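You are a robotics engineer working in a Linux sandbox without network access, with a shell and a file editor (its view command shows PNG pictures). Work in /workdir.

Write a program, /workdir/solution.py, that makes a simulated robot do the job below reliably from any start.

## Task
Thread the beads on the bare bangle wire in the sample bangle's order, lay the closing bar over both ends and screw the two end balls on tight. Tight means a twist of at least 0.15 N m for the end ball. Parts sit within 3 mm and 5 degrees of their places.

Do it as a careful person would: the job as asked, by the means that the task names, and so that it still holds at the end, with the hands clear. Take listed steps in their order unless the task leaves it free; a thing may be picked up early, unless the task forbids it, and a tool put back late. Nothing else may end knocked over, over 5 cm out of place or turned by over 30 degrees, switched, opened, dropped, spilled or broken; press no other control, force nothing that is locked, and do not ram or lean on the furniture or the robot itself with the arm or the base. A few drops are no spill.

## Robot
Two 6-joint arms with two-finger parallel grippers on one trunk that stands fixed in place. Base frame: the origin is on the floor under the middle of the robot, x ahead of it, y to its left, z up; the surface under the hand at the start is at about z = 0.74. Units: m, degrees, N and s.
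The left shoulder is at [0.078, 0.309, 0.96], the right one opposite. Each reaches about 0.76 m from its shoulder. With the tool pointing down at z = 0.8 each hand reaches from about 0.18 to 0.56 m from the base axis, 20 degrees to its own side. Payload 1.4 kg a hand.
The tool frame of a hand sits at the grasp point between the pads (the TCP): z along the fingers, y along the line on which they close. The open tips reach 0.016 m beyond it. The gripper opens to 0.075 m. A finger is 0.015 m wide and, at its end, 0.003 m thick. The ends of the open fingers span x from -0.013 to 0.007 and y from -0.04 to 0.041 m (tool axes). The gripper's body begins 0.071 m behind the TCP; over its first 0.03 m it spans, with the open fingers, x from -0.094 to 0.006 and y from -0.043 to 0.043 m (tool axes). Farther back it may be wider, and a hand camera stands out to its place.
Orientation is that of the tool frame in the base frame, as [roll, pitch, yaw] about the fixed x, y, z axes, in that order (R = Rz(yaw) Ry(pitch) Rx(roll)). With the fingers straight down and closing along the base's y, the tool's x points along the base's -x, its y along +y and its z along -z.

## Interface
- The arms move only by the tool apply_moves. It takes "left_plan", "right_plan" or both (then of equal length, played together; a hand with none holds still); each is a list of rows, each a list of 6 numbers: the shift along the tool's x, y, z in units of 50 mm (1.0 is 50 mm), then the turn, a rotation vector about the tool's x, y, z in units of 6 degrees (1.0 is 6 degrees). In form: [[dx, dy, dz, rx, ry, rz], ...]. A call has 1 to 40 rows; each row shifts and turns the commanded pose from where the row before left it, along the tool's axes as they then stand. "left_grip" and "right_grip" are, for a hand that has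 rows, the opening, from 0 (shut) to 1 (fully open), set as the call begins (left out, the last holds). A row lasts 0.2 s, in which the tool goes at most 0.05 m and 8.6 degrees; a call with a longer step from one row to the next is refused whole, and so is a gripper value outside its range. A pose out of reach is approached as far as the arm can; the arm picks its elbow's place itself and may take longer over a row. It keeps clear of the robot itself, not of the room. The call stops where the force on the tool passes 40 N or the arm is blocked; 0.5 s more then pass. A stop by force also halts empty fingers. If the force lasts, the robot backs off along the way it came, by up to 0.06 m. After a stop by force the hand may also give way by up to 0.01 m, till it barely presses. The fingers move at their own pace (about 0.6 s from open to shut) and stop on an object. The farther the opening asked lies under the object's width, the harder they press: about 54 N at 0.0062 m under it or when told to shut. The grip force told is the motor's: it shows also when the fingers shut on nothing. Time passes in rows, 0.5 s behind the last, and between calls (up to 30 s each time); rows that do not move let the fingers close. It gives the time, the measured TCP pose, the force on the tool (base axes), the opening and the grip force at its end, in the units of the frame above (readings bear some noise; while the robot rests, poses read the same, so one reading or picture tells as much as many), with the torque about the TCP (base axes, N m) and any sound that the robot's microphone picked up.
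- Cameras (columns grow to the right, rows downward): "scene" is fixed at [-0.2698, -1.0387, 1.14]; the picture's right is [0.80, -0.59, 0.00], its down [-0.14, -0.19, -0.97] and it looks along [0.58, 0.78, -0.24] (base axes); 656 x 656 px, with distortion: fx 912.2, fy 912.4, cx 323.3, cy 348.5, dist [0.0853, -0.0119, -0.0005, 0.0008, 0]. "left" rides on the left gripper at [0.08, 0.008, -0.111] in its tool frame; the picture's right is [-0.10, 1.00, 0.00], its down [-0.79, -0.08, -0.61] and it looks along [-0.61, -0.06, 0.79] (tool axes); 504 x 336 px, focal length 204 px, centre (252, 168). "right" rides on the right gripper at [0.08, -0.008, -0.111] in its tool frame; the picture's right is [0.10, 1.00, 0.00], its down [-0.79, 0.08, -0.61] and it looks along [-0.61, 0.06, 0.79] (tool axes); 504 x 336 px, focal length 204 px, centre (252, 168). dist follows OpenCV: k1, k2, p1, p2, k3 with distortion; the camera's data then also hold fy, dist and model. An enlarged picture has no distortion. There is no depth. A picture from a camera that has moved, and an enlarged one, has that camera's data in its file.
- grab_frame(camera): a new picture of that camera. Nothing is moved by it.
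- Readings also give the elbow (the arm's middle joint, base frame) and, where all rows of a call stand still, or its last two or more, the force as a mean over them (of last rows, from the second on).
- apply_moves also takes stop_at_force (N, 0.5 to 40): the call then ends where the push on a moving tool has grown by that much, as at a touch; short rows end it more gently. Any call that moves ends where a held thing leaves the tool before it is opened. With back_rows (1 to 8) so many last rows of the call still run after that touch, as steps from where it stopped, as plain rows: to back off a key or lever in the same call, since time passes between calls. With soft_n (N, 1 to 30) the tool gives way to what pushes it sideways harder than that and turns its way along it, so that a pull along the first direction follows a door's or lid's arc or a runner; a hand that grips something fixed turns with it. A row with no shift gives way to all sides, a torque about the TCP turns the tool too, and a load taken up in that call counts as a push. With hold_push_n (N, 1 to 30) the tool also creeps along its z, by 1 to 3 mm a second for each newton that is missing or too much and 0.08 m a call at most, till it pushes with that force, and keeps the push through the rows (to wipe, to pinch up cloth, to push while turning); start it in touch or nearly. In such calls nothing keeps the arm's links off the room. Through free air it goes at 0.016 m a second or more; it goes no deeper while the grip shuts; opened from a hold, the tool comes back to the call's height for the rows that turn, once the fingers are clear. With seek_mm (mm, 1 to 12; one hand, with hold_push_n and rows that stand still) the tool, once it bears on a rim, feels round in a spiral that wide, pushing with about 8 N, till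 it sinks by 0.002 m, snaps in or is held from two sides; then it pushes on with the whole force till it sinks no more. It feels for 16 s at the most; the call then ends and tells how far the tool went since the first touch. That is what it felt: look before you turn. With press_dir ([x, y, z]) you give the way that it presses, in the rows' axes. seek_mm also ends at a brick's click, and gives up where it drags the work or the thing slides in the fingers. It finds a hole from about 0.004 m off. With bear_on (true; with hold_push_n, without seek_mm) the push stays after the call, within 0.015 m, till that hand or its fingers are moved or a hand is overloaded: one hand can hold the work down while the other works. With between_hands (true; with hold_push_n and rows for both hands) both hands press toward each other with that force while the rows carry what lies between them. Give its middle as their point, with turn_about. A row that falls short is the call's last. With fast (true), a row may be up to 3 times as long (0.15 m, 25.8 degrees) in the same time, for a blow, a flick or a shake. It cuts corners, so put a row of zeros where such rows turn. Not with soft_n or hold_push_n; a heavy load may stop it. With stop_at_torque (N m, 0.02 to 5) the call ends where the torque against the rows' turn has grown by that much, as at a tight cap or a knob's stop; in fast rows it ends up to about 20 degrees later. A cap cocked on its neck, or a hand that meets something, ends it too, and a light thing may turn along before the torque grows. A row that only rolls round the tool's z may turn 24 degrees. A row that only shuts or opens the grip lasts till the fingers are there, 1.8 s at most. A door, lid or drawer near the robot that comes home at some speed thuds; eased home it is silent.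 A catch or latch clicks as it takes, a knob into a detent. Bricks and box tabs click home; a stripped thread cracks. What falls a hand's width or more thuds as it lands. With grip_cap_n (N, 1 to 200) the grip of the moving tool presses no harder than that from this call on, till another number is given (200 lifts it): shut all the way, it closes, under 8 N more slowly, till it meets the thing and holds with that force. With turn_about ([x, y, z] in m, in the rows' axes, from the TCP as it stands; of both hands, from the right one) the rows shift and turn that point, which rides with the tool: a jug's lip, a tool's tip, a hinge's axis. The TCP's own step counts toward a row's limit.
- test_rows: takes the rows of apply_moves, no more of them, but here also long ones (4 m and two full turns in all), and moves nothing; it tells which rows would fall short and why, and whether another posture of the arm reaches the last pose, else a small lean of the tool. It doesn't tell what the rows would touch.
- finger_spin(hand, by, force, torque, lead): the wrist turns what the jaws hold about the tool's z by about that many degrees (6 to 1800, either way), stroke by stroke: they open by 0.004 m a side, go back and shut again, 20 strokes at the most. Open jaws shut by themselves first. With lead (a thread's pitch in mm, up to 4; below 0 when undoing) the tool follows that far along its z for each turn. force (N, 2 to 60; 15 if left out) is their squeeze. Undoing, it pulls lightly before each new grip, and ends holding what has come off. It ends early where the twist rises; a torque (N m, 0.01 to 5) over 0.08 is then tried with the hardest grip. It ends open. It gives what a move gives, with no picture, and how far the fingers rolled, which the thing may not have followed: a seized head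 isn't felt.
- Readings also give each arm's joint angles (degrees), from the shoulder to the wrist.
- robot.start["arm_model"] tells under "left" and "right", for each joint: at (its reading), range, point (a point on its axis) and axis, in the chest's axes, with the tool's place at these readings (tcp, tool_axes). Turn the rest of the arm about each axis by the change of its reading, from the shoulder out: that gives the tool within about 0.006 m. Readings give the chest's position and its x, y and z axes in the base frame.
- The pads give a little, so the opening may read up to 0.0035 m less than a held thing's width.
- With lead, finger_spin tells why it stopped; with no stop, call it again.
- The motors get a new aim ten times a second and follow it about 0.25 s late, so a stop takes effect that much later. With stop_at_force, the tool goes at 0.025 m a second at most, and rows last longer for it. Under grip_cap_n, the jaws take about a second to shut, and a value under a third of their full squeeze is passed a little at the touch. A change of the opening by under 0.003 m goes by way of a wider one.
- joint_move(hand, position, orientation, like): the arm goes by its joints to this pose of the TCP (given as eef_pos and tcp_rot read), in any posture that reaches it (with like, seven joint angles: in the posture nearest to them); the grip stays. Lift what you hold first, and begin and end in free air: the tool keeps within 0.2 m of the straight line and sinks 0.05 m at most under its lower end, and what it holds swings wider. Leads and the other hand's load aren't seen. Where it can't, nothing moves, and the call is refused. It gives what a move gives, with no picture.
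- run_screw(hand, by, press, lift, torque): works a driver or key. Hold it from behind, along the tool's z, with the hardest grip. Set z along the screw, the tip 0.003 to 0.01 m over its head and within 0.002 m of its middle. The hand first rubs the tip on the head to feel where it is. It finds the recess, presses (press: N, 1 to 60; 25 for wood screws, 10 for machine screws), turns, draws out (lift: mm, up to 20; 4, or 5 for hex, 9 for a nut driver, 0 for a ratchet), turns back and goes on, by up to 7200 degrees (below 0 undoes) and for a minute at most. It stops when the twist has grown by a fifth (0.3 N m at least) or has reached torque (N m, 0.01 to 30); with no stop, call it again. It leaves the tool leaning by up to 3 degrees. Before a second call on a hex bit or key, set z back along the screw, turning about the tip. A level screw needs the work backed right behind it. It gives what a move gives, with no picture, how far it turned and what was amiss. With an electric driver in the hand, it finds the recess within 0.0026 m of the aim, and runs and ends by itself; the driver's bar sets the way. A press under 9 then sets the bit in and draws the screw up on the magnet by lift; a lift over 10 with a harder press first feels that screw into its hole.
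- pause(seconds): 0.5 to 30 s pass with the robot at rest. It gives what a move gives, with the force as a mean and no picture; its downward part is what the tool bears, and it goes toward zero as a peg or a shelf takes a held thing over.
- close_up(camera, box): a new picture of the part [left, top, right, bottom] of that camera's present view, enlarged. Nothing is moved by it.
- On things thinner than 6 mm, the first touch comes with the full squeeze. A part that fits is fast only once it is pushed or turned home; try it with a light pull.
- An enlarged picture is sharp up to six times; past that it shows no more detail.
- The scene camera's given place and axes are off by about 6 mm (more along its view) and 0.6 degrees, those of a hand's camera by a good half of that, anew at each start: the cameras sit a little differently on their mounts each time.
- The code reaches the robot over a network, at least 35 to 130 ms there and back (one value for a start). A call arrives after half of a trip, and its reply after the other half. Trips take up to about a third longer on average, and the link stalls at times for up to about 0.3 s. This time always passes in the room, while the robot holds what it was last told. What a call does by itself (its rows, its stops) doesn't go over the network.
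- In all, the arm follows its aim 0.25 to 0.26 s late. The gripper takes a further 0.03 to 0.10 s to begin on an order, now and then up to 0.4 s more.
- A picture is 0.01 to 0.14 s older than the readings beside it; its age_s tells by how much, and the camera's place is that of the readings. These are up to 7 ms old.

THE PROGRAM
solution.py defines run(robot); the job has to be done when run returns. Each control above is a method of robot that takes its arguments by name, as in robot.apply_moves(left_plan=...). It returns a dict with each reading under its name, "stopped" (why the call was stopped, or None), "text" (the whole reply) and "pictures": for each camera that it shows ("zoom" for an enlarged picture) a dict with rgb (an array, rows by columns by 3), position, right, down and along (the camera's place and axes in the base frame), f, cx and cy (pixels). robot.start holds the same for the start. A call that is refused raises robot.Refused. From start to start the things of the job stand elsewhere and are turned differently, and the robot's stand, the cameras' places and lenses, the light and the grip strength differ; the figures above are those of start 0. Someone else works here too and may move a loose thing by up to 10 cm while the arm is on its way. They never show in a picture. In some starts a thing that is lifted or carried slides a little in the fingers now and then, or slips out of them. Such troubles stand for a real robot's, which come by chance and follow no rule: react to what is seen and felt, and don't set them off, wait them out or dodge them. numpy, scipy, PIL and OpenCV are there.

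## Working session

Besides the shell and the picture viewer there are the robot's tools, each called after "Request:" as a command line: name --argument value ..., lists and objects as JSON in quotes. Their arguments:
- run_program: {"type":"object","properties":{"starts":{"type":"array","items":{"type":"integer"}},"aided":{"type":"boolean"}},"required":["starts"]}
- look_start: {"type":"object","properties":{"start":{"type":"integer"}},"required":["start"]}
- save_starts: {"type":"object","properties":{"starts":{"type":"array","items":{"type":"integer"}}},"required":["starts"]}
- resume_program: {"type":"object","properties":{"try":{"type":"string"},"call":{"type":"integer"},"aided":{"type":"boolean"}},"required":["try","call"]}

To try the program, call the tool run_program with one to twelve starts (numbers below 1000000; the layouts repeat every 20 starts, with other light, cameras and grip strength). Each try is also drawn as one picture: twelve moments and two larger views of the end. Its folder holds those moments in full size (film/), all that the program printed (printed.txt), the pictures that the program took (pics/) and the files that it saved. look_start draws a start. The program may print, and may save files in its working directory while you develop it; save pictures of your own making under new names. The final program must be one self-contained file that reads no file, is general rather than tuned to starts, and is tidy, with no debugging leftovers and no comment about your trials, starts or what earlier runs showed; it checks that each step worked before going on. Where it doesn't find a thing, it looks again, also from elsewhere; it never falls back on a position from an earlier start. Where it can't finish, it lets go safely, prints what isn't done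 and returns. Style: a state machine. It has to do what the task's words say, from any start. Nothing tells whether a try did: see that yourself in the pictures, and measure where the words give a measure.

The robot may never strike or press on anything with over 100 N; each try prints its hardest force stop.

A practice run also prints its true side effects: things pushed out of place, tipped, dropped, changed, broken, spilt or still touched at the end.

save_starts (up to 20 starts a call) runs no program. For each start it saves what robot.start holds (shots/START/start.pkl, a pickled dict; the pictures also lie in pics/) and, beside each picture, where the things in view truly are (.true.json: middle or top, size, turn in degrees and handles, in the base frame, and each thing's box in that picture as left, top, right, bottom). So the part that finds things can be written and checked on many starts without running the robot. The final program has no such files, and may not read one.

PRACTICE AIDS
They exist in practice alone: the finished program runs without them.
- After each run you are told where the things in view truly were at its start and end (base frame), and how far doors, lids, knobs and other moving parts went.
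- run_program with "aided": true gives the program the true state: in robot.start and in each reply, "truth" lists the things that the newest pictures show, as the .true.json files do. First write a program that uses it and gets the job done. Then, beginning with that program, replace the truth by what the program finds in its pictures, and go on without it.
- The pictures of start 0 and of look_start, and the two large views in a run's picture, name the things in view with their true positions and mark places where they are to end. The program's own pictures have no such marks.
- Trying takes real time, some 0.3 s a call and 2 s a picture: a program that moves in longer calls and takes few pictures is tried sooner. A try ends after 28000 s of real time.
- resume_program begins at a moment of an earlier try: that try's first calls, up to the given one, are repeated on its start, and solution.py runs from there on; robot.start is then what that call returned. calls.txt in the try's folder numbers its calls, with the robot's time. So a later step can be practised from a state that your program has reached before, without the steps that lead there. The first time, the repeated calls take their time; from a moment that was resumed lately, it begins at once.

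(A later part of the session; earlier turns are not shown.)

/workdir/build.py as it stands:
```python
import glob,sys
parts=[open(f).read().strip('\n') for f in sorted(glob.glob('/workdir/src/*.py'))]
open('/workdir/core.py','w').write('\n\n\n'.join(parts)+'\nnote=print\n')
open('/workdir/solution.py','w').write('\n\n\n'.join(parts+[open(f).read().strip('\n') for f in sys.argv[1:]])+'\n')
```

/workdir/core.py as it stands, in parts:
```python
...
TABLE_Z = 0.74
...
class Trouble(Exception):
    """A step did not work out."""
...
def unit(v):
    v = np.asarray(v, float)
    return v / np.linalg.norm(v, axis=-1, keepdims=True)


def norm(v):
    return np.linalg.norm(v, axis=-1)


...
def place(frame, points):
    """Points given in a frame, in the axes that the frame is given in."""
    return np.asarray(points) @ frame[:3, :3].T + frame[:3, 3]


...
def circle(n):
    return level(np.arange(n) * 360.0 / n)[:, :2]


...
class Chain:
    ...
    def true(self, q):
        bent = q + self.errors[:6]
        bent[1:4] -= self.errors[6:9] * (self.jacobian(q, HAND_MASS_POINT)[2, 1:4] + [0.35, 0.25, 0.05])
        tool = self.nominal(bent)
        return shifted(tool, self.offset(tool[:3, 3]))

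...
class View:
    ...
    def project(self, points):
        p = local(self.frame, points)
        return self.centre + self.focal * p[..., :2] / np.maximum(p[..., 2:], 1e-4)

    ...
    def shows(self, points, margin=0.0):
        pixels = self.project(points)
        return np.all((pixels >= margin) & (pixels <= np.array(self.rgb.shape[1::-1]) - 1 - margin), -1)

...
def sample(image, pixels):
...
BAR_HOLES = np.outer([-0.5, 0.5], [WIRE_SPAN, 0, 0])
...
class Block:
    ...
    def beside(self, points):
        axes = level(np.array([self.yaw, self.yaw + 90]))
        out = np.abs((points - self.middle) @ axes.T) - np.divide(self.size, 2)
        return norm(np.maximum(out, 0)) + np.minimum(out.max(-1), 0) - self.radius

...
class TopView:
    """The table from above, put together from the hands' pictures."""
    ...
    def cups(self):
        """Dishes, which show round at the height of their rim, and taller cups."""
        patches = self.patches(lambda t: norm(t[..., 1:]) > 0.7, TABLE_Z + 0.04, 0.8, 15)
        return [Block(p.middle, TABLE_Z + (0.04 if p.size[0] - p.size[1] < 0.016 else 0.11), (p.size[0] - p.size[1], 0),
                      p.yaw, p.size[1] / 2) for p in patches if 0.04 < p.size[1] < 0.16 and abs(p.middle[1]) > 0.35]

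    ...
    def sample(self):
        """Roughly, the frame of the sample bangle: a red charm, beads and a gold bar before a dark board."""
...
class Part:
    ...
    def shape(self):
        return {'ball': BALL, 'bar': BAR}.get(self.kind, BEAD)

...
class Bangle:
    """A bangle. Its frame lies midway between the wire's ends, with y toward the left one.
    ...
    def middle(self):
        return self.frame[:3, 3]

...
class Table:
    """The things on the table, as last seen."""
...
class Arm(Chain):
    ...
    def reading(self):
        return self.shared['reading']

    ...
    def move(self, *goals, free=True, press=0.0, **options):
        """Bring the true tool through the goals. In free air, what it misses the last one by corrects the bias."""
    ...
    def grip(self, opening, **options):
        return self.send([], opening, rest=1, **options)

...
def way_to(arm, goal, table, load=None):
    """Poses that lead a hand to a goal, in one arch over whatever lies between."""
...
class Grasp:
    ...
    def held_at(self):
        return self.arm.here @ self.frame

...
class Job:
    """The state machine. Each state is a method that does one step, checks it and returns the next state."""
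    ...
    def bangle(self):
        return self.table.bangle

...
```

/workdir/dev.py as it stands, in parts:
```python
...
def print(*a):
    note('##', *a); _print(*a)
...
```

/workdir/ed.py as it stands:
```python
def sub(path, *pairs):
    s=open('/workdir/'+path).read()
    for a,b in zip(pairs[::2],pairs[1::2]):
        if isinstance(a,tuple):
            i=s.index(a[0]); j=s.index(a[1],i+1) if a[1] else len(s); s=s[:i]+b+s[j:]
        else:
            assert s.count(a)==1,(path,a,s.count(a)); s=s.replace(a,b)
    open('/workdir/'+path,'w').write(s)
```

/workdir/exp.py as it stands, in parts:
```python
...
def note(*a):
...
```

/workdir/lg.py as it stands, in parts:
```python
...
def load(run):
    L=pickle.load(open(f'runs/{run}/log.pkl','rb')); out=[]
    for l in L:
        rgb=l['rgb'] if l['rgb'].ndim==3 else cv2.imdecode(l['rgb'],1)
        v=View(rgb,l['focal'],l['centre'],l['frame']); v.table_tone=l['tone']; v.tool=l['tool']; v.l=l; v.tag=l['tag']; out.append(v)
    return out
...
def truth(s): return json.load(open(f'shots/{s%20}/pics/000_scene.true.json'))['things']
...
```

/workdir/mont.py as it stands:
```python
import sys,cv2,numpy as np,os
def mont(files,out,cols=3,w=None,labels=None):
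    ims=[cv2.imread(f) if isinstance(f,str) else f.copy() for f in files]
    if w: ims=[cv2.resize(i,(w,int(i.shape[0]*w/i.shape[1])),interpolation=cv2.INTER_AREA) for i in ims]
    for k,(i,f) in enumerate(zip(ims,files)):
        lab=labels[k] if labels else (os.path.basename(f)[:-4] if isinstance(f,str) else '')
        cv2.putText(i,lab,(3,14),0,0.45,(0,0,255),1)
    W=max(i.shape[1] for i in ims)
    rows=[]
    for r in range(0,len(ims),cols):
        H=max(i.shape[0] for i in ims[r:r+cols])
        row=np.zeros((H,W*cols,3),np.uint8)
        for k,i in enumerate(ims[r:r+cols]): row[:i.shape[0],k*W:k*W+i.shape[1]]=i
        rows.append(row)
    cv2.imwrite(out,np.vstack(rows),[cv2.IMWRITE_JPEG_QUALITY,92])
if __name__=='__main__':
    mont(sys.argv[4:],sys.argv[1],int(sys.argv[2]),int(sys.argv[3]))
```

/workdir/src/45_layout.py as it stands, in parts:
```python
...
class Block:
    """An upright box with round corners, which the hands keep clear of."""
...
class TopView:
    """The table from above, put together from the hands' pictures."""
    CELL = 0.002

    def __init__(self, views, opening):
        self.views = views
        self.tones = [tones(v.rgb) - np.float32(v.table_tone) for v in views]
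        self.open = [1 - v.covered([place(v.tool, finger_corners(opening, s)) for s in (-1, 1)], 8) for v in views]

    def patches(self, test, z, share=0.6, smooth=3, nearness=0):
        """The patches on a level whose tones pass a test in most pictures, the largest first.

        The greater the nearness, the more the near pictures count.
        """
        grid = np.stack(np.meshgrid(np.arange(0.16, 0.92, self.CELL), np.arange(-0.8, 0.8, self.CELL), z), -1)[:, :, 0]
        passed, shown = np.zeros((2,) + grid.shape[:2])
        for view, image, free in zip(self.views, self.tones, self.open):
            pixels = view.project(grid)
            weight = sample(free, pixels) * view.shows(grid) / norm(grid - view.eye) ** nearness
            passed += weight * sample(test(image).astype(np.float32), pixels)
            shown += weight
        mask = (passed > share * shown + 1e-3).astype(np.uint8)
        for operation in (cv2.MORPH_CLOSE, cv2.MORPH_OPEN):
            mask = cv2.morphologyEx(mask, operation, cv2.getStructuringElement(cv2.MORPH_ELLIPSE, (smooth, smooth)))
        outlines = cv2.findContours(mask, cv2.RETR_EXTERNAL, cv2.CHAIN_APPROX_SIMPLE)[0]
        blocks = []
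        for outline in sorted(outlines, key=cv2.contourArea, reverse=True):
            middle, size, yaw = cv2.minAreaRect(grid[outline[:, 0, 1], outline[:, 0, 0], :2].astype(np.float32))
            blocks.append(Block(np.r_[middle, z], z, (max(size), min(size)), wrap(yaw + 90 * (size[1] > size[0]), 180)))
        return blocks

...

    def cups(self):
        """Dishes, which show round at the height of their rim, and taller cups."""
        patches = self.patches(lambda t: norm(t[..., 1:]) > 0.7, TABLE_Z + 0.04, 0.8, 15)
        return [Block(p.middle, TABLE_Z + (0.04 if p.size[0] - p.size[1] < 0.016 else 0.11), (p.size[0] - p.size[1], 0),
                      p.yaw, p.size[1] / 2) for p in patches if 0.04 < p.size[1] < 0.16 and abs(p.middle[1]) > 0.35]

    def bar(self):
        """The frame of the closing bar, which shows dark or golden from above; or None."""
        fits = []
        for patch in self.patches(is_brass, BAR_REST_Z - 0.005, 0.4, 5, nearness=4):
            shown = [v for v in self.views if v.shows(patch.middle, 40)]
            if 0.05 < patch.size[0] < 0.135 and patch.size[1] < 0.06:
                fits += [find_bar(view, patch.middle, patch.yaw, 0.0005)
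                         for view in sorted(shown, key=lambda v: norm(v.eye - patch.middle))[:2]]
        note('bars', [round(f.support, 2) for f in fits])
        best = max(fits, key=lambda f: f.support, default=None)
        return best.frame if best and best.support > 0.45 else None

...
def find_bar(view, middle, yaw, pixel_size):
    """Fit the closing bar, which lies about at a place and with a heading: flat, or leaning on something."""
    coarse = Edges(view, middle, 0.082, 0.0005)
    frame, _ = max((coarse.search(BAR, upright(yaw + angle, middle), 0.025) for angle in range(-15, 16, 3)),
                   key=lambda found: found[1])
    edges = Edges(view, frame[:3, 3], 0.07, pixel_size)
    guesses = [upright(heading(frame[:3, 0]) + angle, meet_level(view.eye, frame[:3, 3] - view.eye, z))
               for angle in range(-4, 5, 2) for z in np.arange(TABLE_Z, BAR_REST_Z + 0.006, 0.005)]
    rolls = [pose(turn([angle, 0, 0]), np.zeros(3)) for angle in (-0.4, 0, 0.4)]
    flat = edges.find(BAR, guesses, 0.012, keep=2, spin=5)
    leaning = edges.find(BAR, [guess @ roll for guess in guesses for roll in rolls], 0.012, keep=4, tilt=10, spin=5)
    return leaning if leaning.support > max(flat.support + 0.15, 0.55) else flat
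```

View /workdir/tmp/a.jpg

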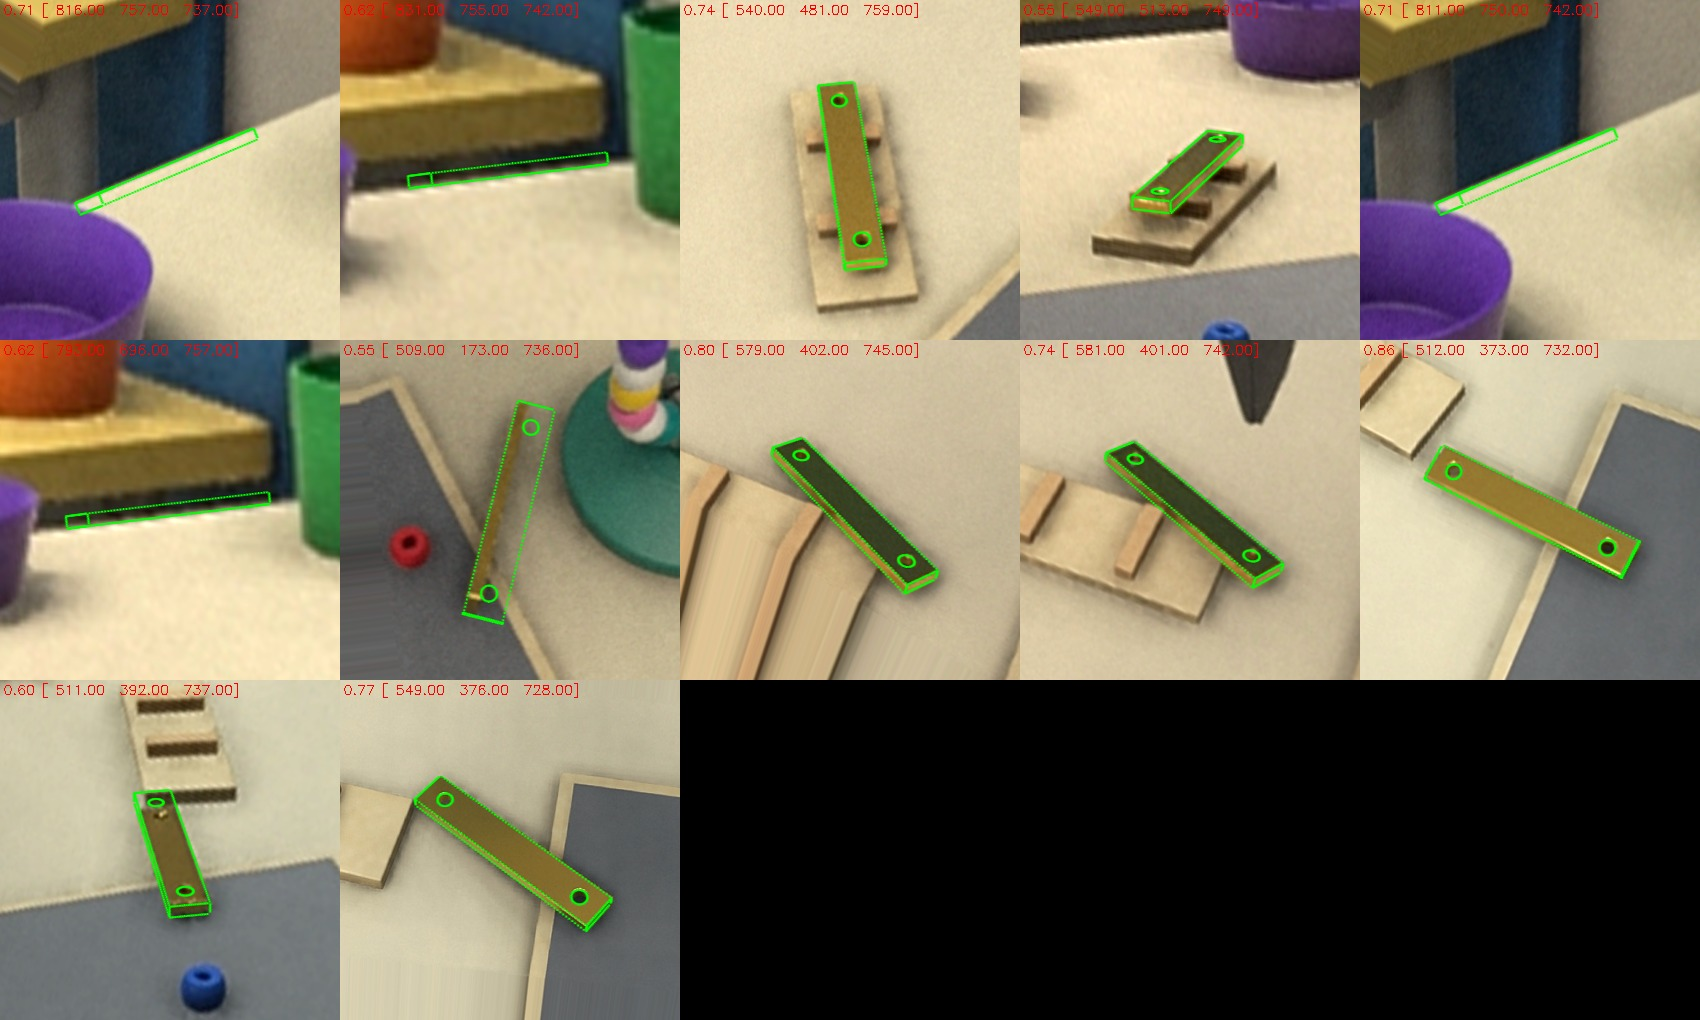

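```bash
cd /workdir && cat > /tmp/e.py <<'E'
from ed import sub
sub('src/45_layout.py',
"            shown = [v for v in self.views if v.shows(patch.middle, 40)]",
"            shown = [v for v in self.views if v.shows(patch.middle, 40) and norm(v.eye - patch.middle) < 0.55]",
"    return leaning if leaning.support > max(flat.support + 0.15, 0.55) else flat",
"""    shows_top = leaning.axis @ unit(view.eye - leaning.position) > 0.4
    return leaning if shows_top and leaning.support > max(flat.support + 0.15, 0.6) else flat""")
E
PYTHONPATH=. python3 /tmp/e.py && python3 build.py && cat an40.py mkcache.py; ls tmp/*.pkl tmp/cache* 2>/dev/null | head -50
```

```text
from lg import *
from multiprocessing import Pool
def go(f):
    V=pickle.load(open(f,'rb')); s=int(f.split('start')[1][:-4])
    S=[g for v in V for g in sight_round_parts(v)]
    T=Table(); top=TopView(V,.075)
    try: T.find_fixtures(top); T.find_parts(top,S)
    except Trouble as e: return f,e
    arms=list(dict.fromkeys(v.chain for v in V)); out=[]
    pickle.dump((T,arms),open(f'tmp/tb_{s%20}.pkl','wb'))
    tr=[t for t in truth(s) if t['name'].endswith(('bead','ball','bar'))]
    for t in tr:
        k=t['name'].split()[0 if 'bead' in t['name'] else 1]
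        if k not in('red','blue','orange') and not any(p.kind==k and norm((p.position-t['centre'])[:2])<.02 for p in T.parts): out.append(f"MISS {k} {t['centre']}")
    for p in T.parts:
        if p.kind in('red','blue','orange'): continue
        if not any(norm((p.position-t['centre'])[:2])<.02 for t in tr): out.append(f'ghost? {p.kind} {p.position}'); continue
        T.bangle.count=12 if p.kind=='bar' else (13 if p.kind=='ball' else 0)+(p.position[1]<0)
        g=plan_grasp(arms,T,p)
        if not g or g.delivery(T.bangle) is None:
            d=''
            if not g:
                try: plan_drag(arms,T,p); d='drag'
                except Trouble: d='NO DRAG'
            out.append(f"{p.kind} {(p.position[:2]*1e3).astype(int)} {'regrasp' if g else d}")
    return f[7:10],s,*out
for r in Pool(2).map(go,sorted(glob.glob('tmp/sv_'+(sys.argv[1] if len(sys.argv)>1 else '')+'*.pkl'),key=lambda f:int(f.split('start')[1][:-4])%20)): print(*r,sep='; ')
from lg import *
import os
from multiprocessing import Pool
def go(run):
    f=f'tmp/sv_{run}.pkl'
    if os.path.exists(f): return
    s=int(run.split('start')[1])
    if run.startswith('014'): V=pickle.load(open(f'tmp/c14_{s}.pkl','rb'))[0][:28]
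    else:
        V=handviews(run)[:28]
        d=pickle.loads(pickle.load(open(f'runs/{run}/snaps.pkl','rb'))[1][2])
        for v in V:
            vars(v.chain).update({k:x for k,x in d['arms'][v.chain.side=='right'].items()}); v.put(v.chain.true(v.joints))
    pickle.dump(V,open(f,'wb'))
if __name__=='__main__':
    runs=[os.path.basename(r) for p in sys.argv[1:] for r in glob.glob(f'runs/{p}*')]
    Pool(2).map(go,runs)
tmp/c14_1.pkl
tmp/c14_11.pkl
tmp/c14_15.pkl
tmp/c14_16.pkl
tmp/c14_17.pkl
tmp/c14_2.pkl
tmp/c14_3.pkl
tmp/c14_6.pkl
tmp/c14_7.pkl
tmp/c14_8.pkl
tmp/cal_1.pkl
tmp/cal_11.pkl
tmp/cal_14.pkl
tmp/cal_15.pkl
tmp/cal_17.pkl
tmp/cal_4.pkl
tmp/cal_6.pkl
tmp/cal_7.pkl
tmp/cal_8.pkl
tmp/cal_9.pkl
tmp/rows.pkl
tmp/sv_014_start1.pkl
tmp/sv_014_start11.pkl
tmp/sv_014_start15.pkl
tmp/sv_014_start16.pkl
tmp/sv_014_start17.pkl
tmp/sv_014_start2.pkl
tmp/sv_014_start3.pkl
tmp/sv_014_start6.pkl
tmp/sv_014_start7.pkl
tmp/sv_014_start8.pkl
tmp/sv_018_start0.pkl
tmp/sv_018_start4.pkl
tmp/sv_018_start5.pkl
tmp/sv_018_start9.pkl
tmp/sv_019_start0.pkl
tmp/sv_019_start1.pkl
tmp/sv_019_start15.pkl
tmp/sv_019_start6.pkl
tmp/sv_022_start0.pkl
tmp/sv_022_start1.pkl
tmp/sv_022_start6.pkl
tmp/sv_022_start7.pkl
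tmp/sv_022_start9.pkl
tmp/sv_024_start100.pkl
tmp/sv_024_start103.pkl
tmp/sv_024_start111.pkl
tmp/sv_024_start114.pkl
tmp/sv_027_start110.pkl
tmp/sv_027_start112.pkl
```

```bash
cd /workdir && df -h . | tail -1; python3 mkcache.py 029 030 031 && sed -i 's/^from multiprocessing import Pool/from multiprocessing import Pool\nimport core; core.note=lambda *a:None/' an40.py && time python3 an40.py 0[23] | cut -c1-200
```

```text
/dev/vda        252G  7.9G   74G  10% /
024; 100
031; 400
029; 200
022; 0
030; 401
028; 201; ghost? white [ 0.49  0.01  0.75]
022; 1
030; 402; ghost? white [ 0.69  0.46  0.75]
028; 202
029; 302
028; 203
031; 403
024; 103
031; 404
029; 204
030; 405
028; 205
029; 305
030; 406; bar [ 463  388] regrasp; pink [ 794  258] drag
022; 6; bar [ 461  391] regrasp; pink [ 796  260] drag
028; 206; bar [ 461  387] regrasp; pink [ 790  256] drag
029; 307; bar [ 422  390] regrasp; white [ 709   61] drag
031; 427; bar [ 424  391] regrasp; white [ 712   60] drag; ghost? white [ 0.70  0.48  0.75]
028; 207; bar [ 418  391] regrasp; white [ 711   63] drag
030; 307; bar [ 424  391] regrasp; white [ 711   62] drag
022; 7; bar [ 422  393] regrasp; white [ 711   65] drag
029; 208
030; 408
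022; 9
029; 209
030; 209
031; 410
027; 110
030; 411
024; 111
028; 211
027; 112
031; 412
030; 413
027; 113
024; 114; ball [ 759  113] drag
028; 214; ball [ 758  113] drag
029; 314; ball [ 759  115] drag
030; 314; ball [ 762  114] drag
030; 415
029; 215
030; 216; ball [625 -60] regrasp
031; 416; ball [626 -60] regrasp
029; 216; ball [626 -62] regrasp
031; 417; bar [ 608  344] regrasp
029; 217; bar [ 609  344] regrasp
027; 118
031; 418
031; 419
029; 219
real	9m13.718s
user	16m26.645s
sys	0m45.020s
```

```bash
cd /workdir && cat > an64.py <<'E'
from lg import *
for s in range(20):
    T,arms=pickle.load(open(f'tmp/tb_{s}.pkl','rb'))
    tr=[t for t in truth(s) if not t['name'].endswith(('bead','ball','bar'))]
    if s==0: print([(t['name'],t['size']) for t in tr])
    out=[]
    for t in tr:
        if any(k in t['name'] for k in ('dish','cup','pot','mug','bowl','jar')):
            d=[norm((c.middle-t['centre'])[:2]) for c in T.cups]
            near=min(norm((p.position-t['centre'])[:2]) for p in T.parts if p.kind not in ('red','blue','orange'))
            out.append(f"{t['name'][:12]} {t['centre'][:2]} {'ok' if d and min(d)<.04 else 'MISS'} {near:.2f}")
    print(s,len(T.cups),len(T.boards),*out,sep='; ')
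E
python3 an64.py
```

```text
[]
0; 4; 2
1; 3; 2
2; 5; 2
3; 3; 2
4; 4; 2
5; 4; 2
6; 4; 2
7; 4; 2
8; 4; 2
9; 3; 2; bead dish [0.478, 0.516] ok 0.17
10; 3; 2
11; 2; 2
12; 4; 2
13; 4; 2
14; 4; 2
15; 5; 2
16; 3; 2
17; 4; 2; bead dish [0.528, 0.516] ok 0.19
18; 4; 2
19; 4; 2
```

```bash
cd /workdir && cat > an65.py <<'E'
from lg import *
import core; core.note=lambda *a:None
ims=[];lab=[]
for s in eval(sys.argv[1]):
    f=[f for f in sorted(glob.glob('tmp/sv_0[23]*')) if int(f.split('start')[1][:-4])%20==s][-1]
    V=pickle.load(open(f,'rb')); top=TopView(V,.075); cups=top.cups()
    grid=np.stack(np.meshgrid(np.arange(0.16,0.92,.002),np.arange(-0.8,0.8,.002),.76),-1)[:,:,0]
    acc=np.zeros(grid.shape); W=np.zeros(grid.shape[:2])+1e-9
    for v,fr in zip(V,top.open):
        p=v.project(grid); w=sample(fr,p)*v.shows(grid)/norm(grid-v.eye)**12; acc+=w[...,None]*sample(v.rgb,p); W+=w
    im=(acc/W[...,None]).astype(np.uint8)[:,:,::-1].copy()
    for c in cups: im[np.abs(c.beside(grid))<.002]=(0,255,0)
    ims.append(np.ascontiguousarray(im.transpose(1,0,2)[::-1,::-1])); lab.append(str(s))
mont(ims,'tmp/a.jpg',3,580,lab)
E
python3 an65.py "[1,2,3,7,9,10,11,16,17]"
```

```text
(no output)
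```

View /workdir/tmp/a.jpg

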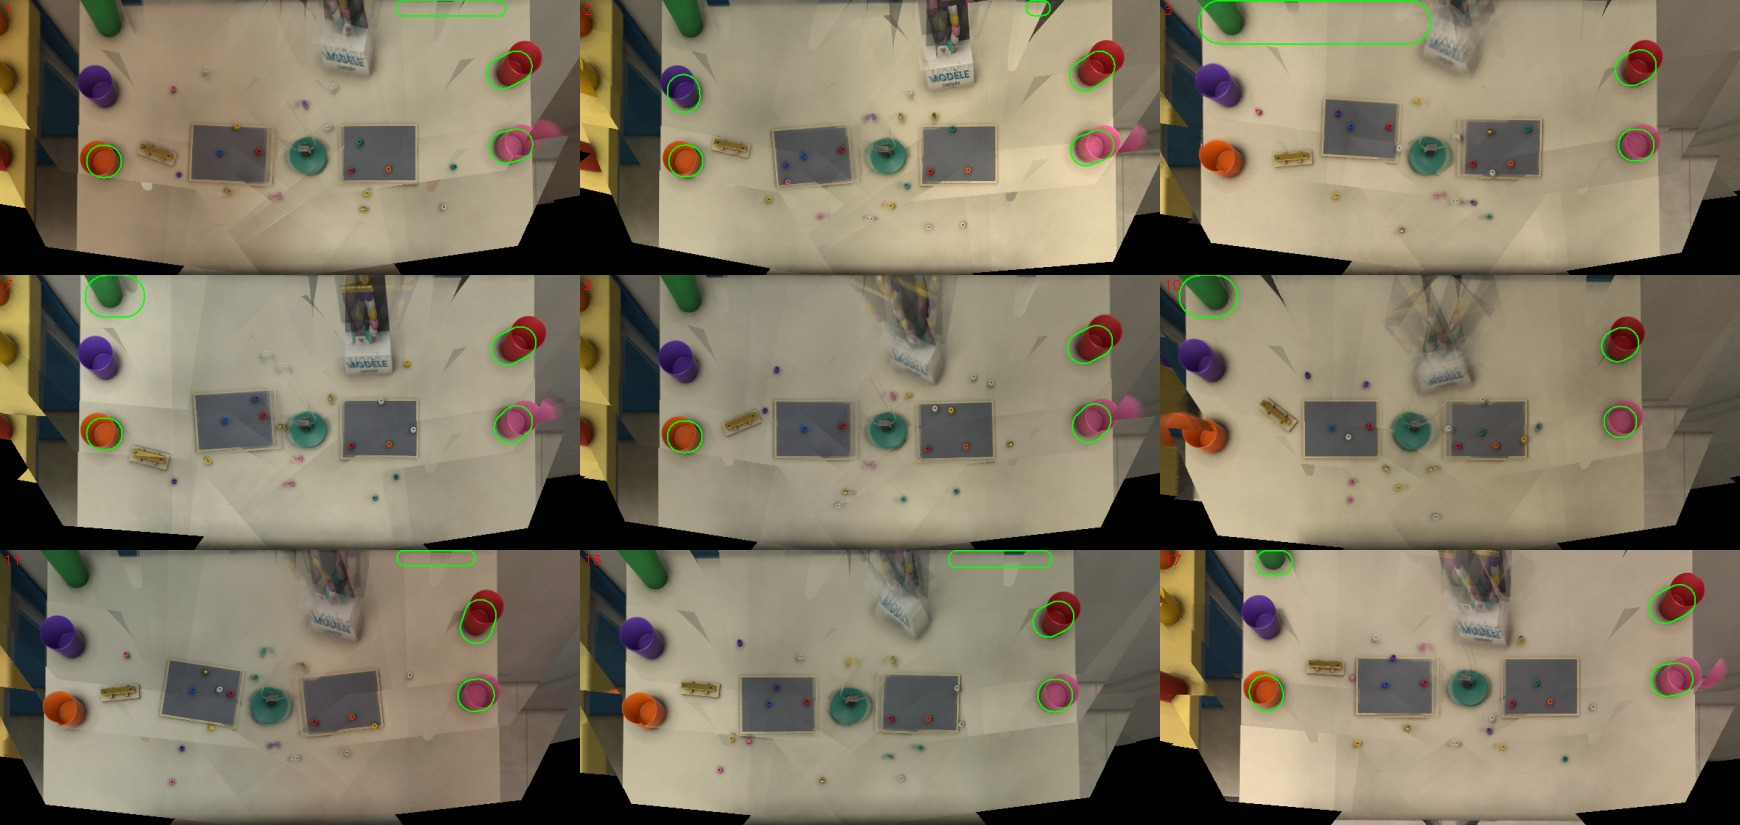

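```bash
cd /workdir && cat > /tmp/e.py <<'E'
from ed import sub
sub('src/45_layout.py',
("    def cups(self):","    def bar(self):"),
'''    def cups(self):
        """Coloured dishes, which show round at the height of their rim, and taller cups."""
        cups = []
        for hue in np.float32(circle(12)):
            for patch in self.patches(lambda t: t[..., 1:] @ hue > np.maximum(0.9 * norm(t[..., 1:]), 0.7),
                                      TABLE_Z + 0.04, 0.8, 15):
                long, wide = patch.size
                if 0.055 < wide and long < 0.2 and abs(patch.middle[1]) > 0.35:
                    top = TABLE_Z + (0.04 if long - wide < 0.016 else 0.11)
                    cups.append(Block(patch.middle, top, (long - wide, 0), patch.yaw, wide / 2))
        return cups

''')
E
PYTHONPATH=. python3 /tmp/e.py && python3 build.py && time python3 an65.py "[1,2,3,7,9,10,11,16,17]"
```

```text
real	3m32.037s
user	3m4.603s
sys	0m8.129s
```

View /workdir/tmp/a.jpg

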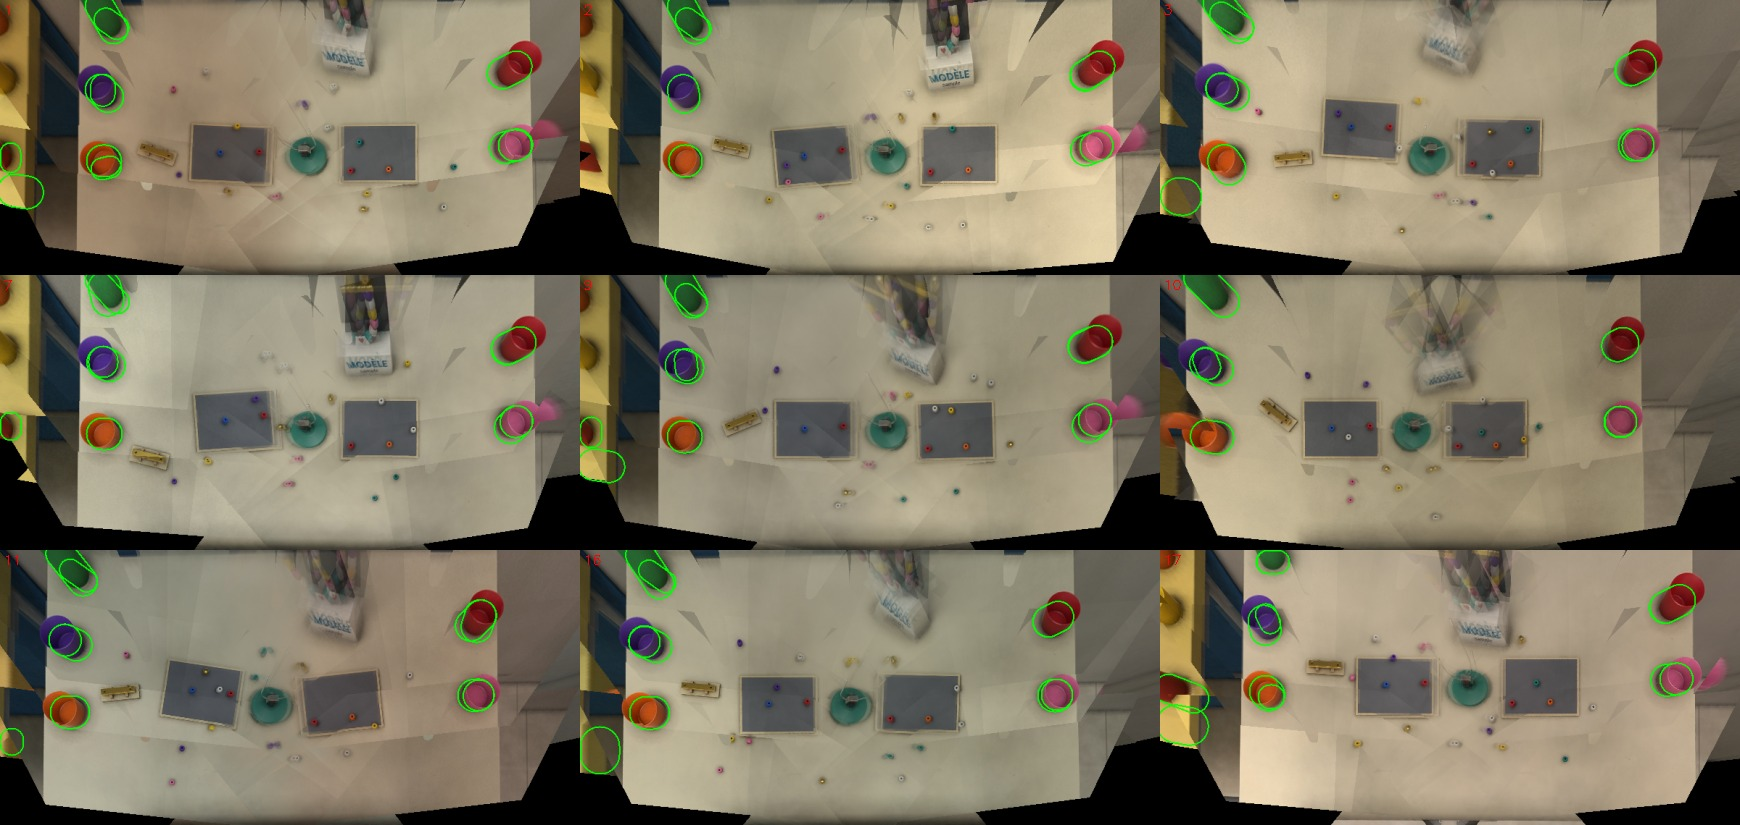

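```bash
cd /workdir && cat > /tmp/e.py <<'E'
from ed import sub
sub('src/45_layout.py',
'''    CELL = 0.002

''','\n',
"smooth=3, nearness=0):","smooth=3, nearness=0, cell=0.002):",
"np.arange(0.16, 0.92, self.CELL), np.arange(-0.8, 0.8, self.CELL)","np.arange(0.16, 0.92, cell), np.arange(-0.8, 0.8, cell)",
"TABLE_Z + 0.04, 0.8, 15):","TABLE_Z + 0.04, 0.75, 7, cell=0.004):",
"if 0.055 < wide and long < 0.2 and abs(patch.middle[1]) > 0.35:","if 0.055 < wide and long < 0.2 and 0.35 < abs(patch.middle[1]) < 0.72:",
"patch.yaw, wide / 2))","patch.yaw, wide / 2 + 0.002))")
E
PYTHONPATH=. python3 /tmp/e.py && python3 build.py && time python3 an40.py 03 | cut -c1-200
```

```text
031; 400
030; 401
030; 402
031; 403
031; 404
030; 405
030; 406; bar [ 463  388] regrasp; pink [ 794  258] drag
031; 427; bar [ 424  391] regrasp; white [ 712   60] drag
030; 307; bar [ 424  391] regrasp; white [ 711   62] drag
030; 408
030; 209; bar [ 519  355] regrasp
031; 410
030; 411
031; 412
030; 413
030; 314; ball [ 762  114] drag
030; 415
030; 216; ball [625 -60] regrasp
031; 416; ball [626 -60] regrasp
031; 417; bar [ 608  344] regrasp
031; 418
031; 419
real	4m47.768s
user	8m33.023s
sys	0m15.470s
```

```bash
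cd /workdir && for s in 417 427; do echo == $s; grep -E "stroke |##|tighten" runs/031_start$s/trace.txt | grep -B6 -A9 "not tight" | cut -c1-130; done; for d in runs/030_*; do echo $d $(grep -E "stroke " $d/trace.txt | grep -B1 -E "stroke 0.(2|17) " | awk '{print $3":"$4"/"$5}' | tr '\n' ' '); done
```

```text
== 417
[243] !! stroke stopped in row 11 (right hand): the torque grew by the amount asked; the commanded pose is now the measured one
[243] stroke 0.1 67.8 2114 [ 1.34 -2.04  0.76] [ 0.60 -0.50  0.10] -0.057 0.015
[243] >> tighten call 982 snap 227 t=1565 real=1820 14
[244] !! stroke stopped in row 3 (right hand): the torque grew by the amount asked; the commanded pose is now the measured one
[244] stroke 0.2 0.7 2114 [ 0.39 -0.36 -0.68] [-2.10 -1.30  0.40] 0.149 0.015
[245] stroke 0.17 6.4 2121 [-0.88 -0.17 -0.37] [-2.10 -1.30 -1.00] 0.263 0.015
[245] ## tighten: the end ball is not tight yet
[250] !! stroke stopped in row 2 (right hand): the torque grew by the amount asked; the commanded pose is now the measured one
[250] stroke 0.1 3.1 3 [-0.79 -0.80 -4.48] [-5.60 -1.20  0.50] -0.082 0.015
[250] >> tighten call 1013 snap 232 t=1601 real=1858 14
[251] !! stroke stopped in row 5 (right hand): the torque grew by the amount asked; the commanded pose is now the measured one
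[251] stroke 0.2 3.9 7 [ 0.58  0.34 -1.61] [-2.30 -2.00 -0.60] 0.093 0.015
[252] !! stroke stopped in row 3 (right hand): the torque grew by the amount asked; the commanded pose is now the measured one
[252] stroke 0.17 0.4 7 [ 0.29 -0.61 -0.20] [-0.70 -0.50 -0.10] 0.07 0.015
[256] ## Done: the beads match the sample, the bar is on and both end balls are tight
== 427
[199] stroke 0.1 128.2 1791 [-0.81  0.71  1.33] [ -8.00 -10.70   0.40] 0.203 0.015
[200] !! stroke stopped in row 3 (right hand): the torque grew by the amount asked; the commanded pose is now the measured one
[200] stroke 0.1 11.5 1802 [ 0.32 -0.26 -3.59] [-8.90 -3.60 -1.80] -0.149 0.015
[200] >> tighten call 694 snap 189 t=1136 real=1178 13
[201] stroke 0.2 19.1 1821 [-0.17  0.24 -0.92] [-0.70 -1.90  1.30] 0.136 0.015
[202] stroke 0.17 7.1 1829 [-1.05 -0.60 -0.74] [-6.90 -6.50  0.80] 0.173 0.015
[202] ## tighten: the end ball is not tight yet
[207] stroke 0.1 127.9 128 [ 0.20 -0.06 -2.90] [-5.80 -6.30 -2.80] 0.099 0.015
[208] stroke 0.1 128.1 256 [ 1.42 -1.28  0.79] [ -7.50 -10.20   0.10] 0.175 0.015
[209] !! stroke stopped in row 3 (right hand): the torque grew by the amount asked; the commanded pose is now the measured one
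[209] stroke 0.1 19.1 275 [-0.36 -1.76  0.46] [-3.40 -0.90 -0.30] -0.098 0.015
[209] >> tighten call 736 snap 196 t=1200 real=1268 13
[210] !! stroke stopped in row 13 (right hand): the torque grew by the amount asked; the commanded pose is now the measured one
[210] stroke 0.2 16.6 292 [ 0.54 -0.29  0.10] [ 2.00  0.00 -0.50] 0.093 0.015
[211] !! stroke stopped in row 3 (right hand): the torque grew by the amount asked; the commanded pose is now the measured one
[211] stroke 0.17 0.8 293 [ 0.10 -0.10 -1.12] [ 0.50  0.50 -0.30] 0.06 0.015
runs/030_start209 0.1:24.8/1942 0.2:14.7/1957 0.17:11.9/1969 :/ stroke:stopped/in 0.2:1.2/2107 stroke:stopped/in 0.17:1.6/2109 :/ stroke:stopped/in 0.2:1.6/2119 stroke:stopped/in 0.17:0.9/2120
runs/030_start216 stroke:stopped/in 0.2:3.9/2107 stroke:stopped/in 0.17:1.1/2108 :/ stroke:stopped/in 0.2:4.8/2128 stroke:stopped/in 0.17:0.8/2129
runs/030_start307 stroke:stopped/in 0.2:4.0/2153 stroke:stopped/in 0.17:1.0/2154 :/ stroke:stopped/in 0.2:4.8/2129 stroke:stopped/in 0.17:0.5/2129
runs/030_start314 0.1:100.7/2118 0.2:13.7/2131 stroke:stopped/in 0.17:0.8/2132 :/ stroke:stopped/in 0.2:1.7/2124 stroke:stopped/in 0.17:0.9/2125
runs/030_start401 stroke:stopped/in 0.2:11.6/2113 stroke:stopped/in 0.17:0.5/2114 :/ stroke:stopped/in 0.2:1.0/2121 stroke:stopped/in 0.17:0.4/2122
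runs/030_start402 0.1:7.8/1156 0.2:14.8/1171 0.17:11.7/1183 :/ 0.1:124.8/1436 0.2:13.0/1449 stroke:stopped/in 0.17:1.1/1450 :/ stroke:stopped/in 0.2:3.2/2119 stroke:stopped/in 0.17:0.5/2119
runs/030_start405 stroke:stopped/in 0.2:8.6/2113 stroke:stopped/in 0.17:0.6/2114 :/ stroke:stopped/in 0.2:4.7/2135 stroke:stopped/in 0.17:0.6/2136
runs/030_start406 stroke:stopped/in 0.2:6.3/478 stroke:stopped/in 0.17:0.6/479 :/ stroke:stopped/in 0.2:1.5/2122 stroke:stopped/in 0.17:0.5/2122
runs/030_start408 stroke:stopped/in 0.2:12.3/2131 stroke:stopped/in 0.17:0.7/2132 :/ stroke:stopped/in 0.2:0.1/2119 stroke:stopped/in 0.17:0.5/2120
runs/030_start411 stroke:stopped/in 0.2:6.5/2109 stroke:stopped/in 0.17:0.7/2110 :/ stroke:stopped/in 0.2:0.3/2119 stroke:stopped/in 0.17:0.6/2120
runs/030_start413 stroke:stopped/in 0.2:11.3/2120 stroke:stopped/in 0.17:0.6/2120 :/ stroke:stopped/in 0.2:7.4/2122 stroke:stopped/in 0.17:1.1/2123
runs/030_start415 stroke:stopped/in 0.2:10.4/2120 stroke:stopped/in 0.17:1.3/2121 :/ stroke:stopped/in 0.2:1.7/2123 stroke:stopped/in 0.17:0.7/2123
```

View /workdir/runs/031_start403/film.png

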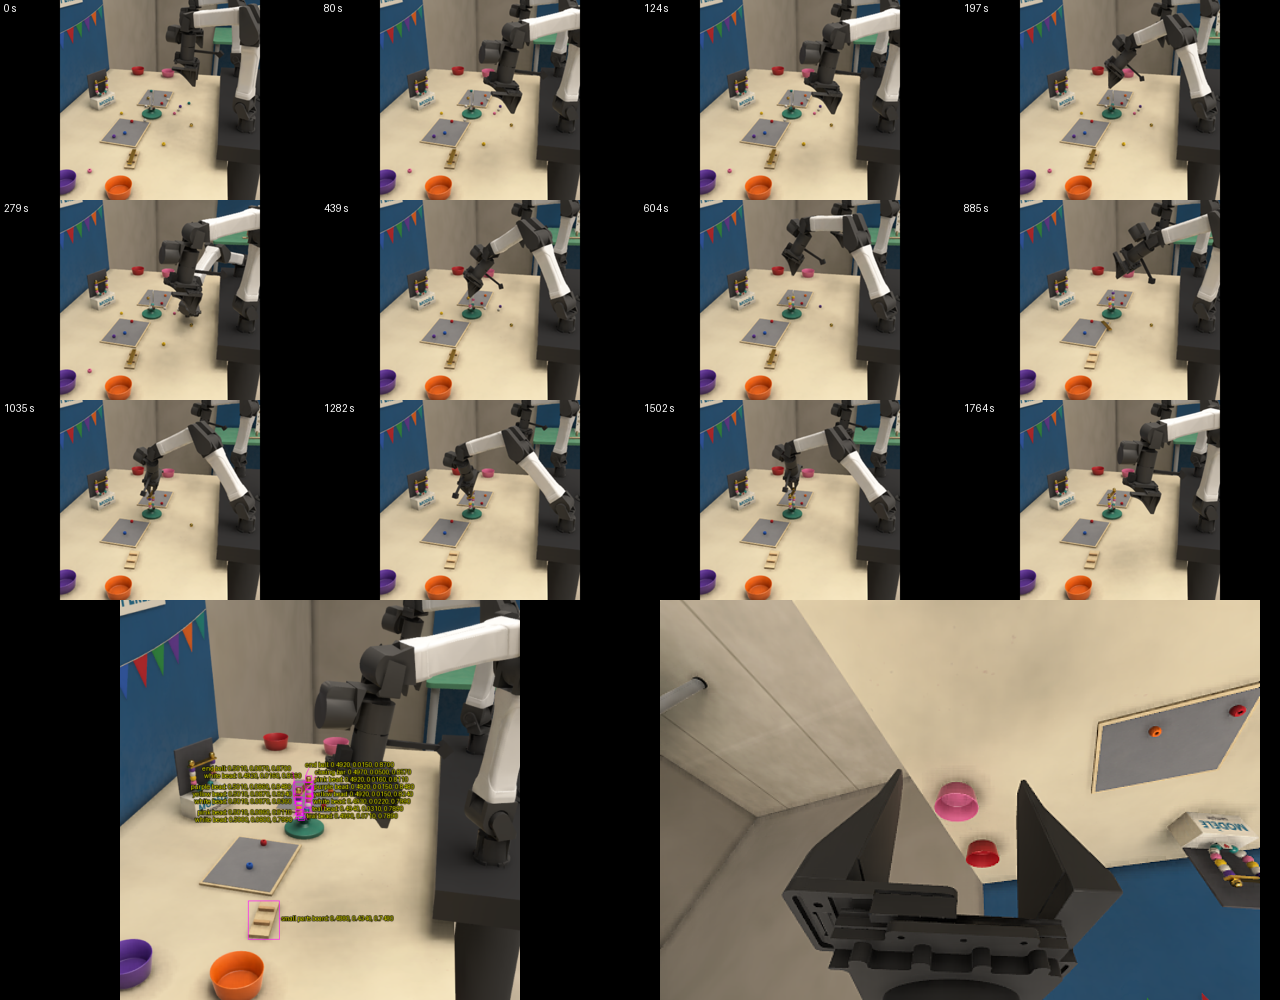

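```bash
cd /workdir && cat creep.py; python3 creep.py 030 2>&1 | tail -30; python3 -c "
import json;d=json.load(open('shots/0/pics/000_scene.true.json'));print(d.keys());print([t for t in d['things'] if 'bead' not in t['name']][:8])"; cat start0/pics/000_right.json | head -c 600; ls shots/0/pics
```

```text
import re,glob,sys,numpy as np
num=lambda s:[float(x) for x in re.findall(r'-?\d+\.?\d*',s)]
for f in sorted(glob.glob(f'runs/{sys.argv[1]}*/trace.txt')):
    st=''; seq=[]; W=[]; out=[]
    for l in open(f):
        if '>>' in l:
            st=l.split()[2]; n=l.split()[-1]
            if st in('measure_swing','finish') and seq:
                a=np.array([s[1] for s in seq]); d=np.diff(a,axis=0)
                out.append(f"    {side} total {(a[-1]-a[0])[:2].round(1)} big: "+' '.join(f"{i}{seq[i][0][0]}({x[0]:.1f},{x[1]:.1f})" for i,x in enumerate(d) if np.hypot(*x[:2])>1.2)+f' of {len(d)}'); seq=[]
        elif '] strokes' in l: side=l.split()[2]
        elif ']   ball' in l and st!='measure_swing': seq.append((st,num(l.split('ball')[1])[1:4]))
        elif '] wire' in l and st in('check','find_wire'): W.append((n,num(l.split('wire')[1])[1:]))
    print(f[5:18],'yaw',[(n,round(w[3],1)) for n,w in W[:1]+W[-4:]]); print('\n'.join(out))
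    right total [-3.8  0.1] big: 11r(-0.0,-1.2) 14r(-2.5,1.4) of 16
030_start314/ yaw [('0', -0.3), ('11', -0.1), ('12', 0.4), ('13', -0.1), ('14', -4.5)]
    left total [-0.7  2.9] big: 0r(-0.4,-1.2) 14r(0.4,3.1) of 16
    left total [-1.2  1.5] big: 15r(0.6,2.2) of 17
030_start401/ yaw [('0', -1.0), ('11', 0.3), ('12', 0.5), ('13', 1.8), ('14', 0.0)]
    right total [-1.7  1.8] big: 6r(-0.4,1.2) 8r(0.6,-1.3) 14r(-1.7,1.6) of 16
    right total [-3.1  0.7] big: 1r(0.3,-1.7) 4r(0.6,-1.7) 5r(-0.9,1.6) 6r(0.6,-1.6) 8r(-0.3,1.2) 9r(0.4,-1.6) 10r(-0.4,1.2) 11r(0.3,-1.3) 13r(-0.6,1.7) 14r(-1.8,-0.5) of 16
030_start402/ yaw [('0', -1.3), ('12', 0.5), ('13', 2.2), ('13', 0.8), ('14', -3.1)]
    right total [ 0.1 -0.7] big:  of 5
    right total [-1.2 -0.2] big: 9r(-2.4,1.4) 11t(2.4,-0.8) 13r(-2.9,0.8) 14t(1.3,-0.1) of 15
    right total [-4.8  1.6] big: 14r(-2.6,1.4) 15t(-2.3,1.0) of 16
030_start405/ yaw [('0', -1.0), ('11', 0.1), ('12', 0.4), ('13', 1.9), ('14', -1.2)]
    left total [0.2 0.9] big: 18r(0.5,1.2) of 20
    right total [-3.7 -0.1] big: 0r(0.7,-1.5) 10r(0.8,-1.0) 16r(-2.1,2.3) 17t(-1.5,0.4) of 18
030_start406/ yaw [('0', -0.2), ('12', -0.1), ('13', 0.9), ('13', 1.6), ('14', -0.5)]
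    right total [ 1.5 -0.6] big: 0r(0.5,-1.5) of 17
    right total [-1.2  0.7] big: 0r(0.6,-1.1) 4r(-1.6,1.2) of 6
    right total [-2.9  0.6] big: 2r(-0.6,1.7) 3r(0.7,-2.0) 5r(-1.0,0.6) 6r(1.4,-1.5) 16r(-2.4,2.7) of 18
030_start408/ yaw [('0', -1.2), ('11', -0.1), ('12', 0.1), ('13', -2.5), ('14', -3.2)]
    right total [-0.3 -0.2] big: 0r(0.6,-1.5) 6r(-1.4,1.7) 8r(0.6,-1.3) 18r(-2.2,1.0) of 20
    right total [-3.   0.9] big: 9r(0.4,-1.2) 10r(-0.9,1.9) 11r(1.1,-2.0) 13r(-1.0,1.6) of 16
030_start411/ yaw [('0', 0.3), ('11', 0.4), ('12', 0.5), ('13', 3.8), ('14', 1.1)]
    left total [0.6 2.9] big: 4r(0.9,1.6) 5r(-0.6,-1.7) 14r(0.2,2.1) of 16
    left total [-0.   0.5] big: 14r(0.9,1.9) of 16
030_start413/ yaw [('0', -1.3), ('11', -0.4), ('12', 0.0), ('13', 0.6), ('14', -3.8)]
    right total [-1.2  2.1] big: 0r(-0.7,1.2) 1r(0.6,-1.0) 9r(-1.5,1.1) 10r(1.0,-1.0) 14r(-0.8,2.0) of 16
    right total [-3.8 -1.5] big: 2r(0.5,-2.0) 14r(-1.5,0.5) of 16
030_start415/ yaw [('0', -0.2), ('11', 0.1), ('12', -0.2), ('13', -1.3), ('14', -2.7)]
    right total [-2.1  0.6] big: 14r(-2.8,1.6) 15t(0.8,-1.0) of 16
    right total [-2.5  0.3] big: 14r(-2.0,1.7) of 16
dict_keys(['time_s', 'things'])
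[{'name': 'closing bar', 'centre': [0.607, 0.388, 0.758], 'size': [0.092, 0.016, 0.005], 'yaw': -56.0, 'tilt': 0, 'foot_top_z': [0.756, 0.761], 'box': [219, 337, 267, 345]}, {'name': 'end ball', 'centre': [0.397, -0.084, 0.747], 'size': [0.016, 0.016, 0.015], 'yaw': -155.0, 'tilt': 0, 'foot_top_z': [0.74, 0.755], 'box': [289, 426, 300, 439]}, {'name': 'end ball', 'centre': [0.35, -0.089, 0.747], 'size': [0.016, 0.016, 0.015], 'yaw': -29.0, 'tilt': 0, 'foot_top_z': [0.74, 0.755], 'box': [261, 435, 273, 448]}]
{"position": [0.2396, -0.2406, 1.1138], "right": [-0.0973, 0.9952, 0.007], "down": [0.7833, 0.0722, 0.6174], "along": [0.6139, 0.0655, -0.7867], "f": 204.5, "cx": 252.0, "cy": 168.0, "age_s": 0.113}000_left.json
000_left.png
000_left.true.json
000_right.json
000_right.png
000_right.true.json
000_scene.json
000_scene.png
000_scene.true.json
```

```bash
cd /workdir
cat > barexp.py <<'E'
_rs = Job.read_sample
def read_sample(self):
    s = _rs(self); self.bangle.count = 12
    return s
Job.read_sample = read_sample
_find = Bangle.find
def _find2(self, view, turns):
    c = self.count
    if c == 12: self.count = 0
    try: return _find(self, view, turns)
    finally: self.count = c
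Bangle.find = _find2
LEFT = [0.9, 0.9, 0.25]
_travel = Job.travel
def travel(self, arm, goal, opening=None):
    if self.holding and sys._getframe(1).f_code.co_name == 'line_up':
        if not LEFT:
            self.troubles = 99
            raise Trouble('test over')
        way = way_to(arm, goal, self.table, np.c_[place(self.grasp.frame, BAR_HOLES), np.full(2, 0.01)])
        k = int(np.random.default_rng(int(arm.reading['clock'] * 10)).uniform(0, LEFT.pop()) * len(way) * 0.8)
        if k: arm.move(*way[:k])
        note('DROP', self.part, self.grasp.held_at[:3, 3] * 1e3)
        arm.grip(0.026); arm.grip(0.0); self.troubles = 0
        raise Trouble('the held thing left the tool')
    return _travel(self, arm, goal, opening)
Job.travel = travel
STOP = lambda job, name: False
TROUBLES_A_STEP = 8
E
python3 build.py dev.py exp.py barexp.py
```

```text
(no output)
```

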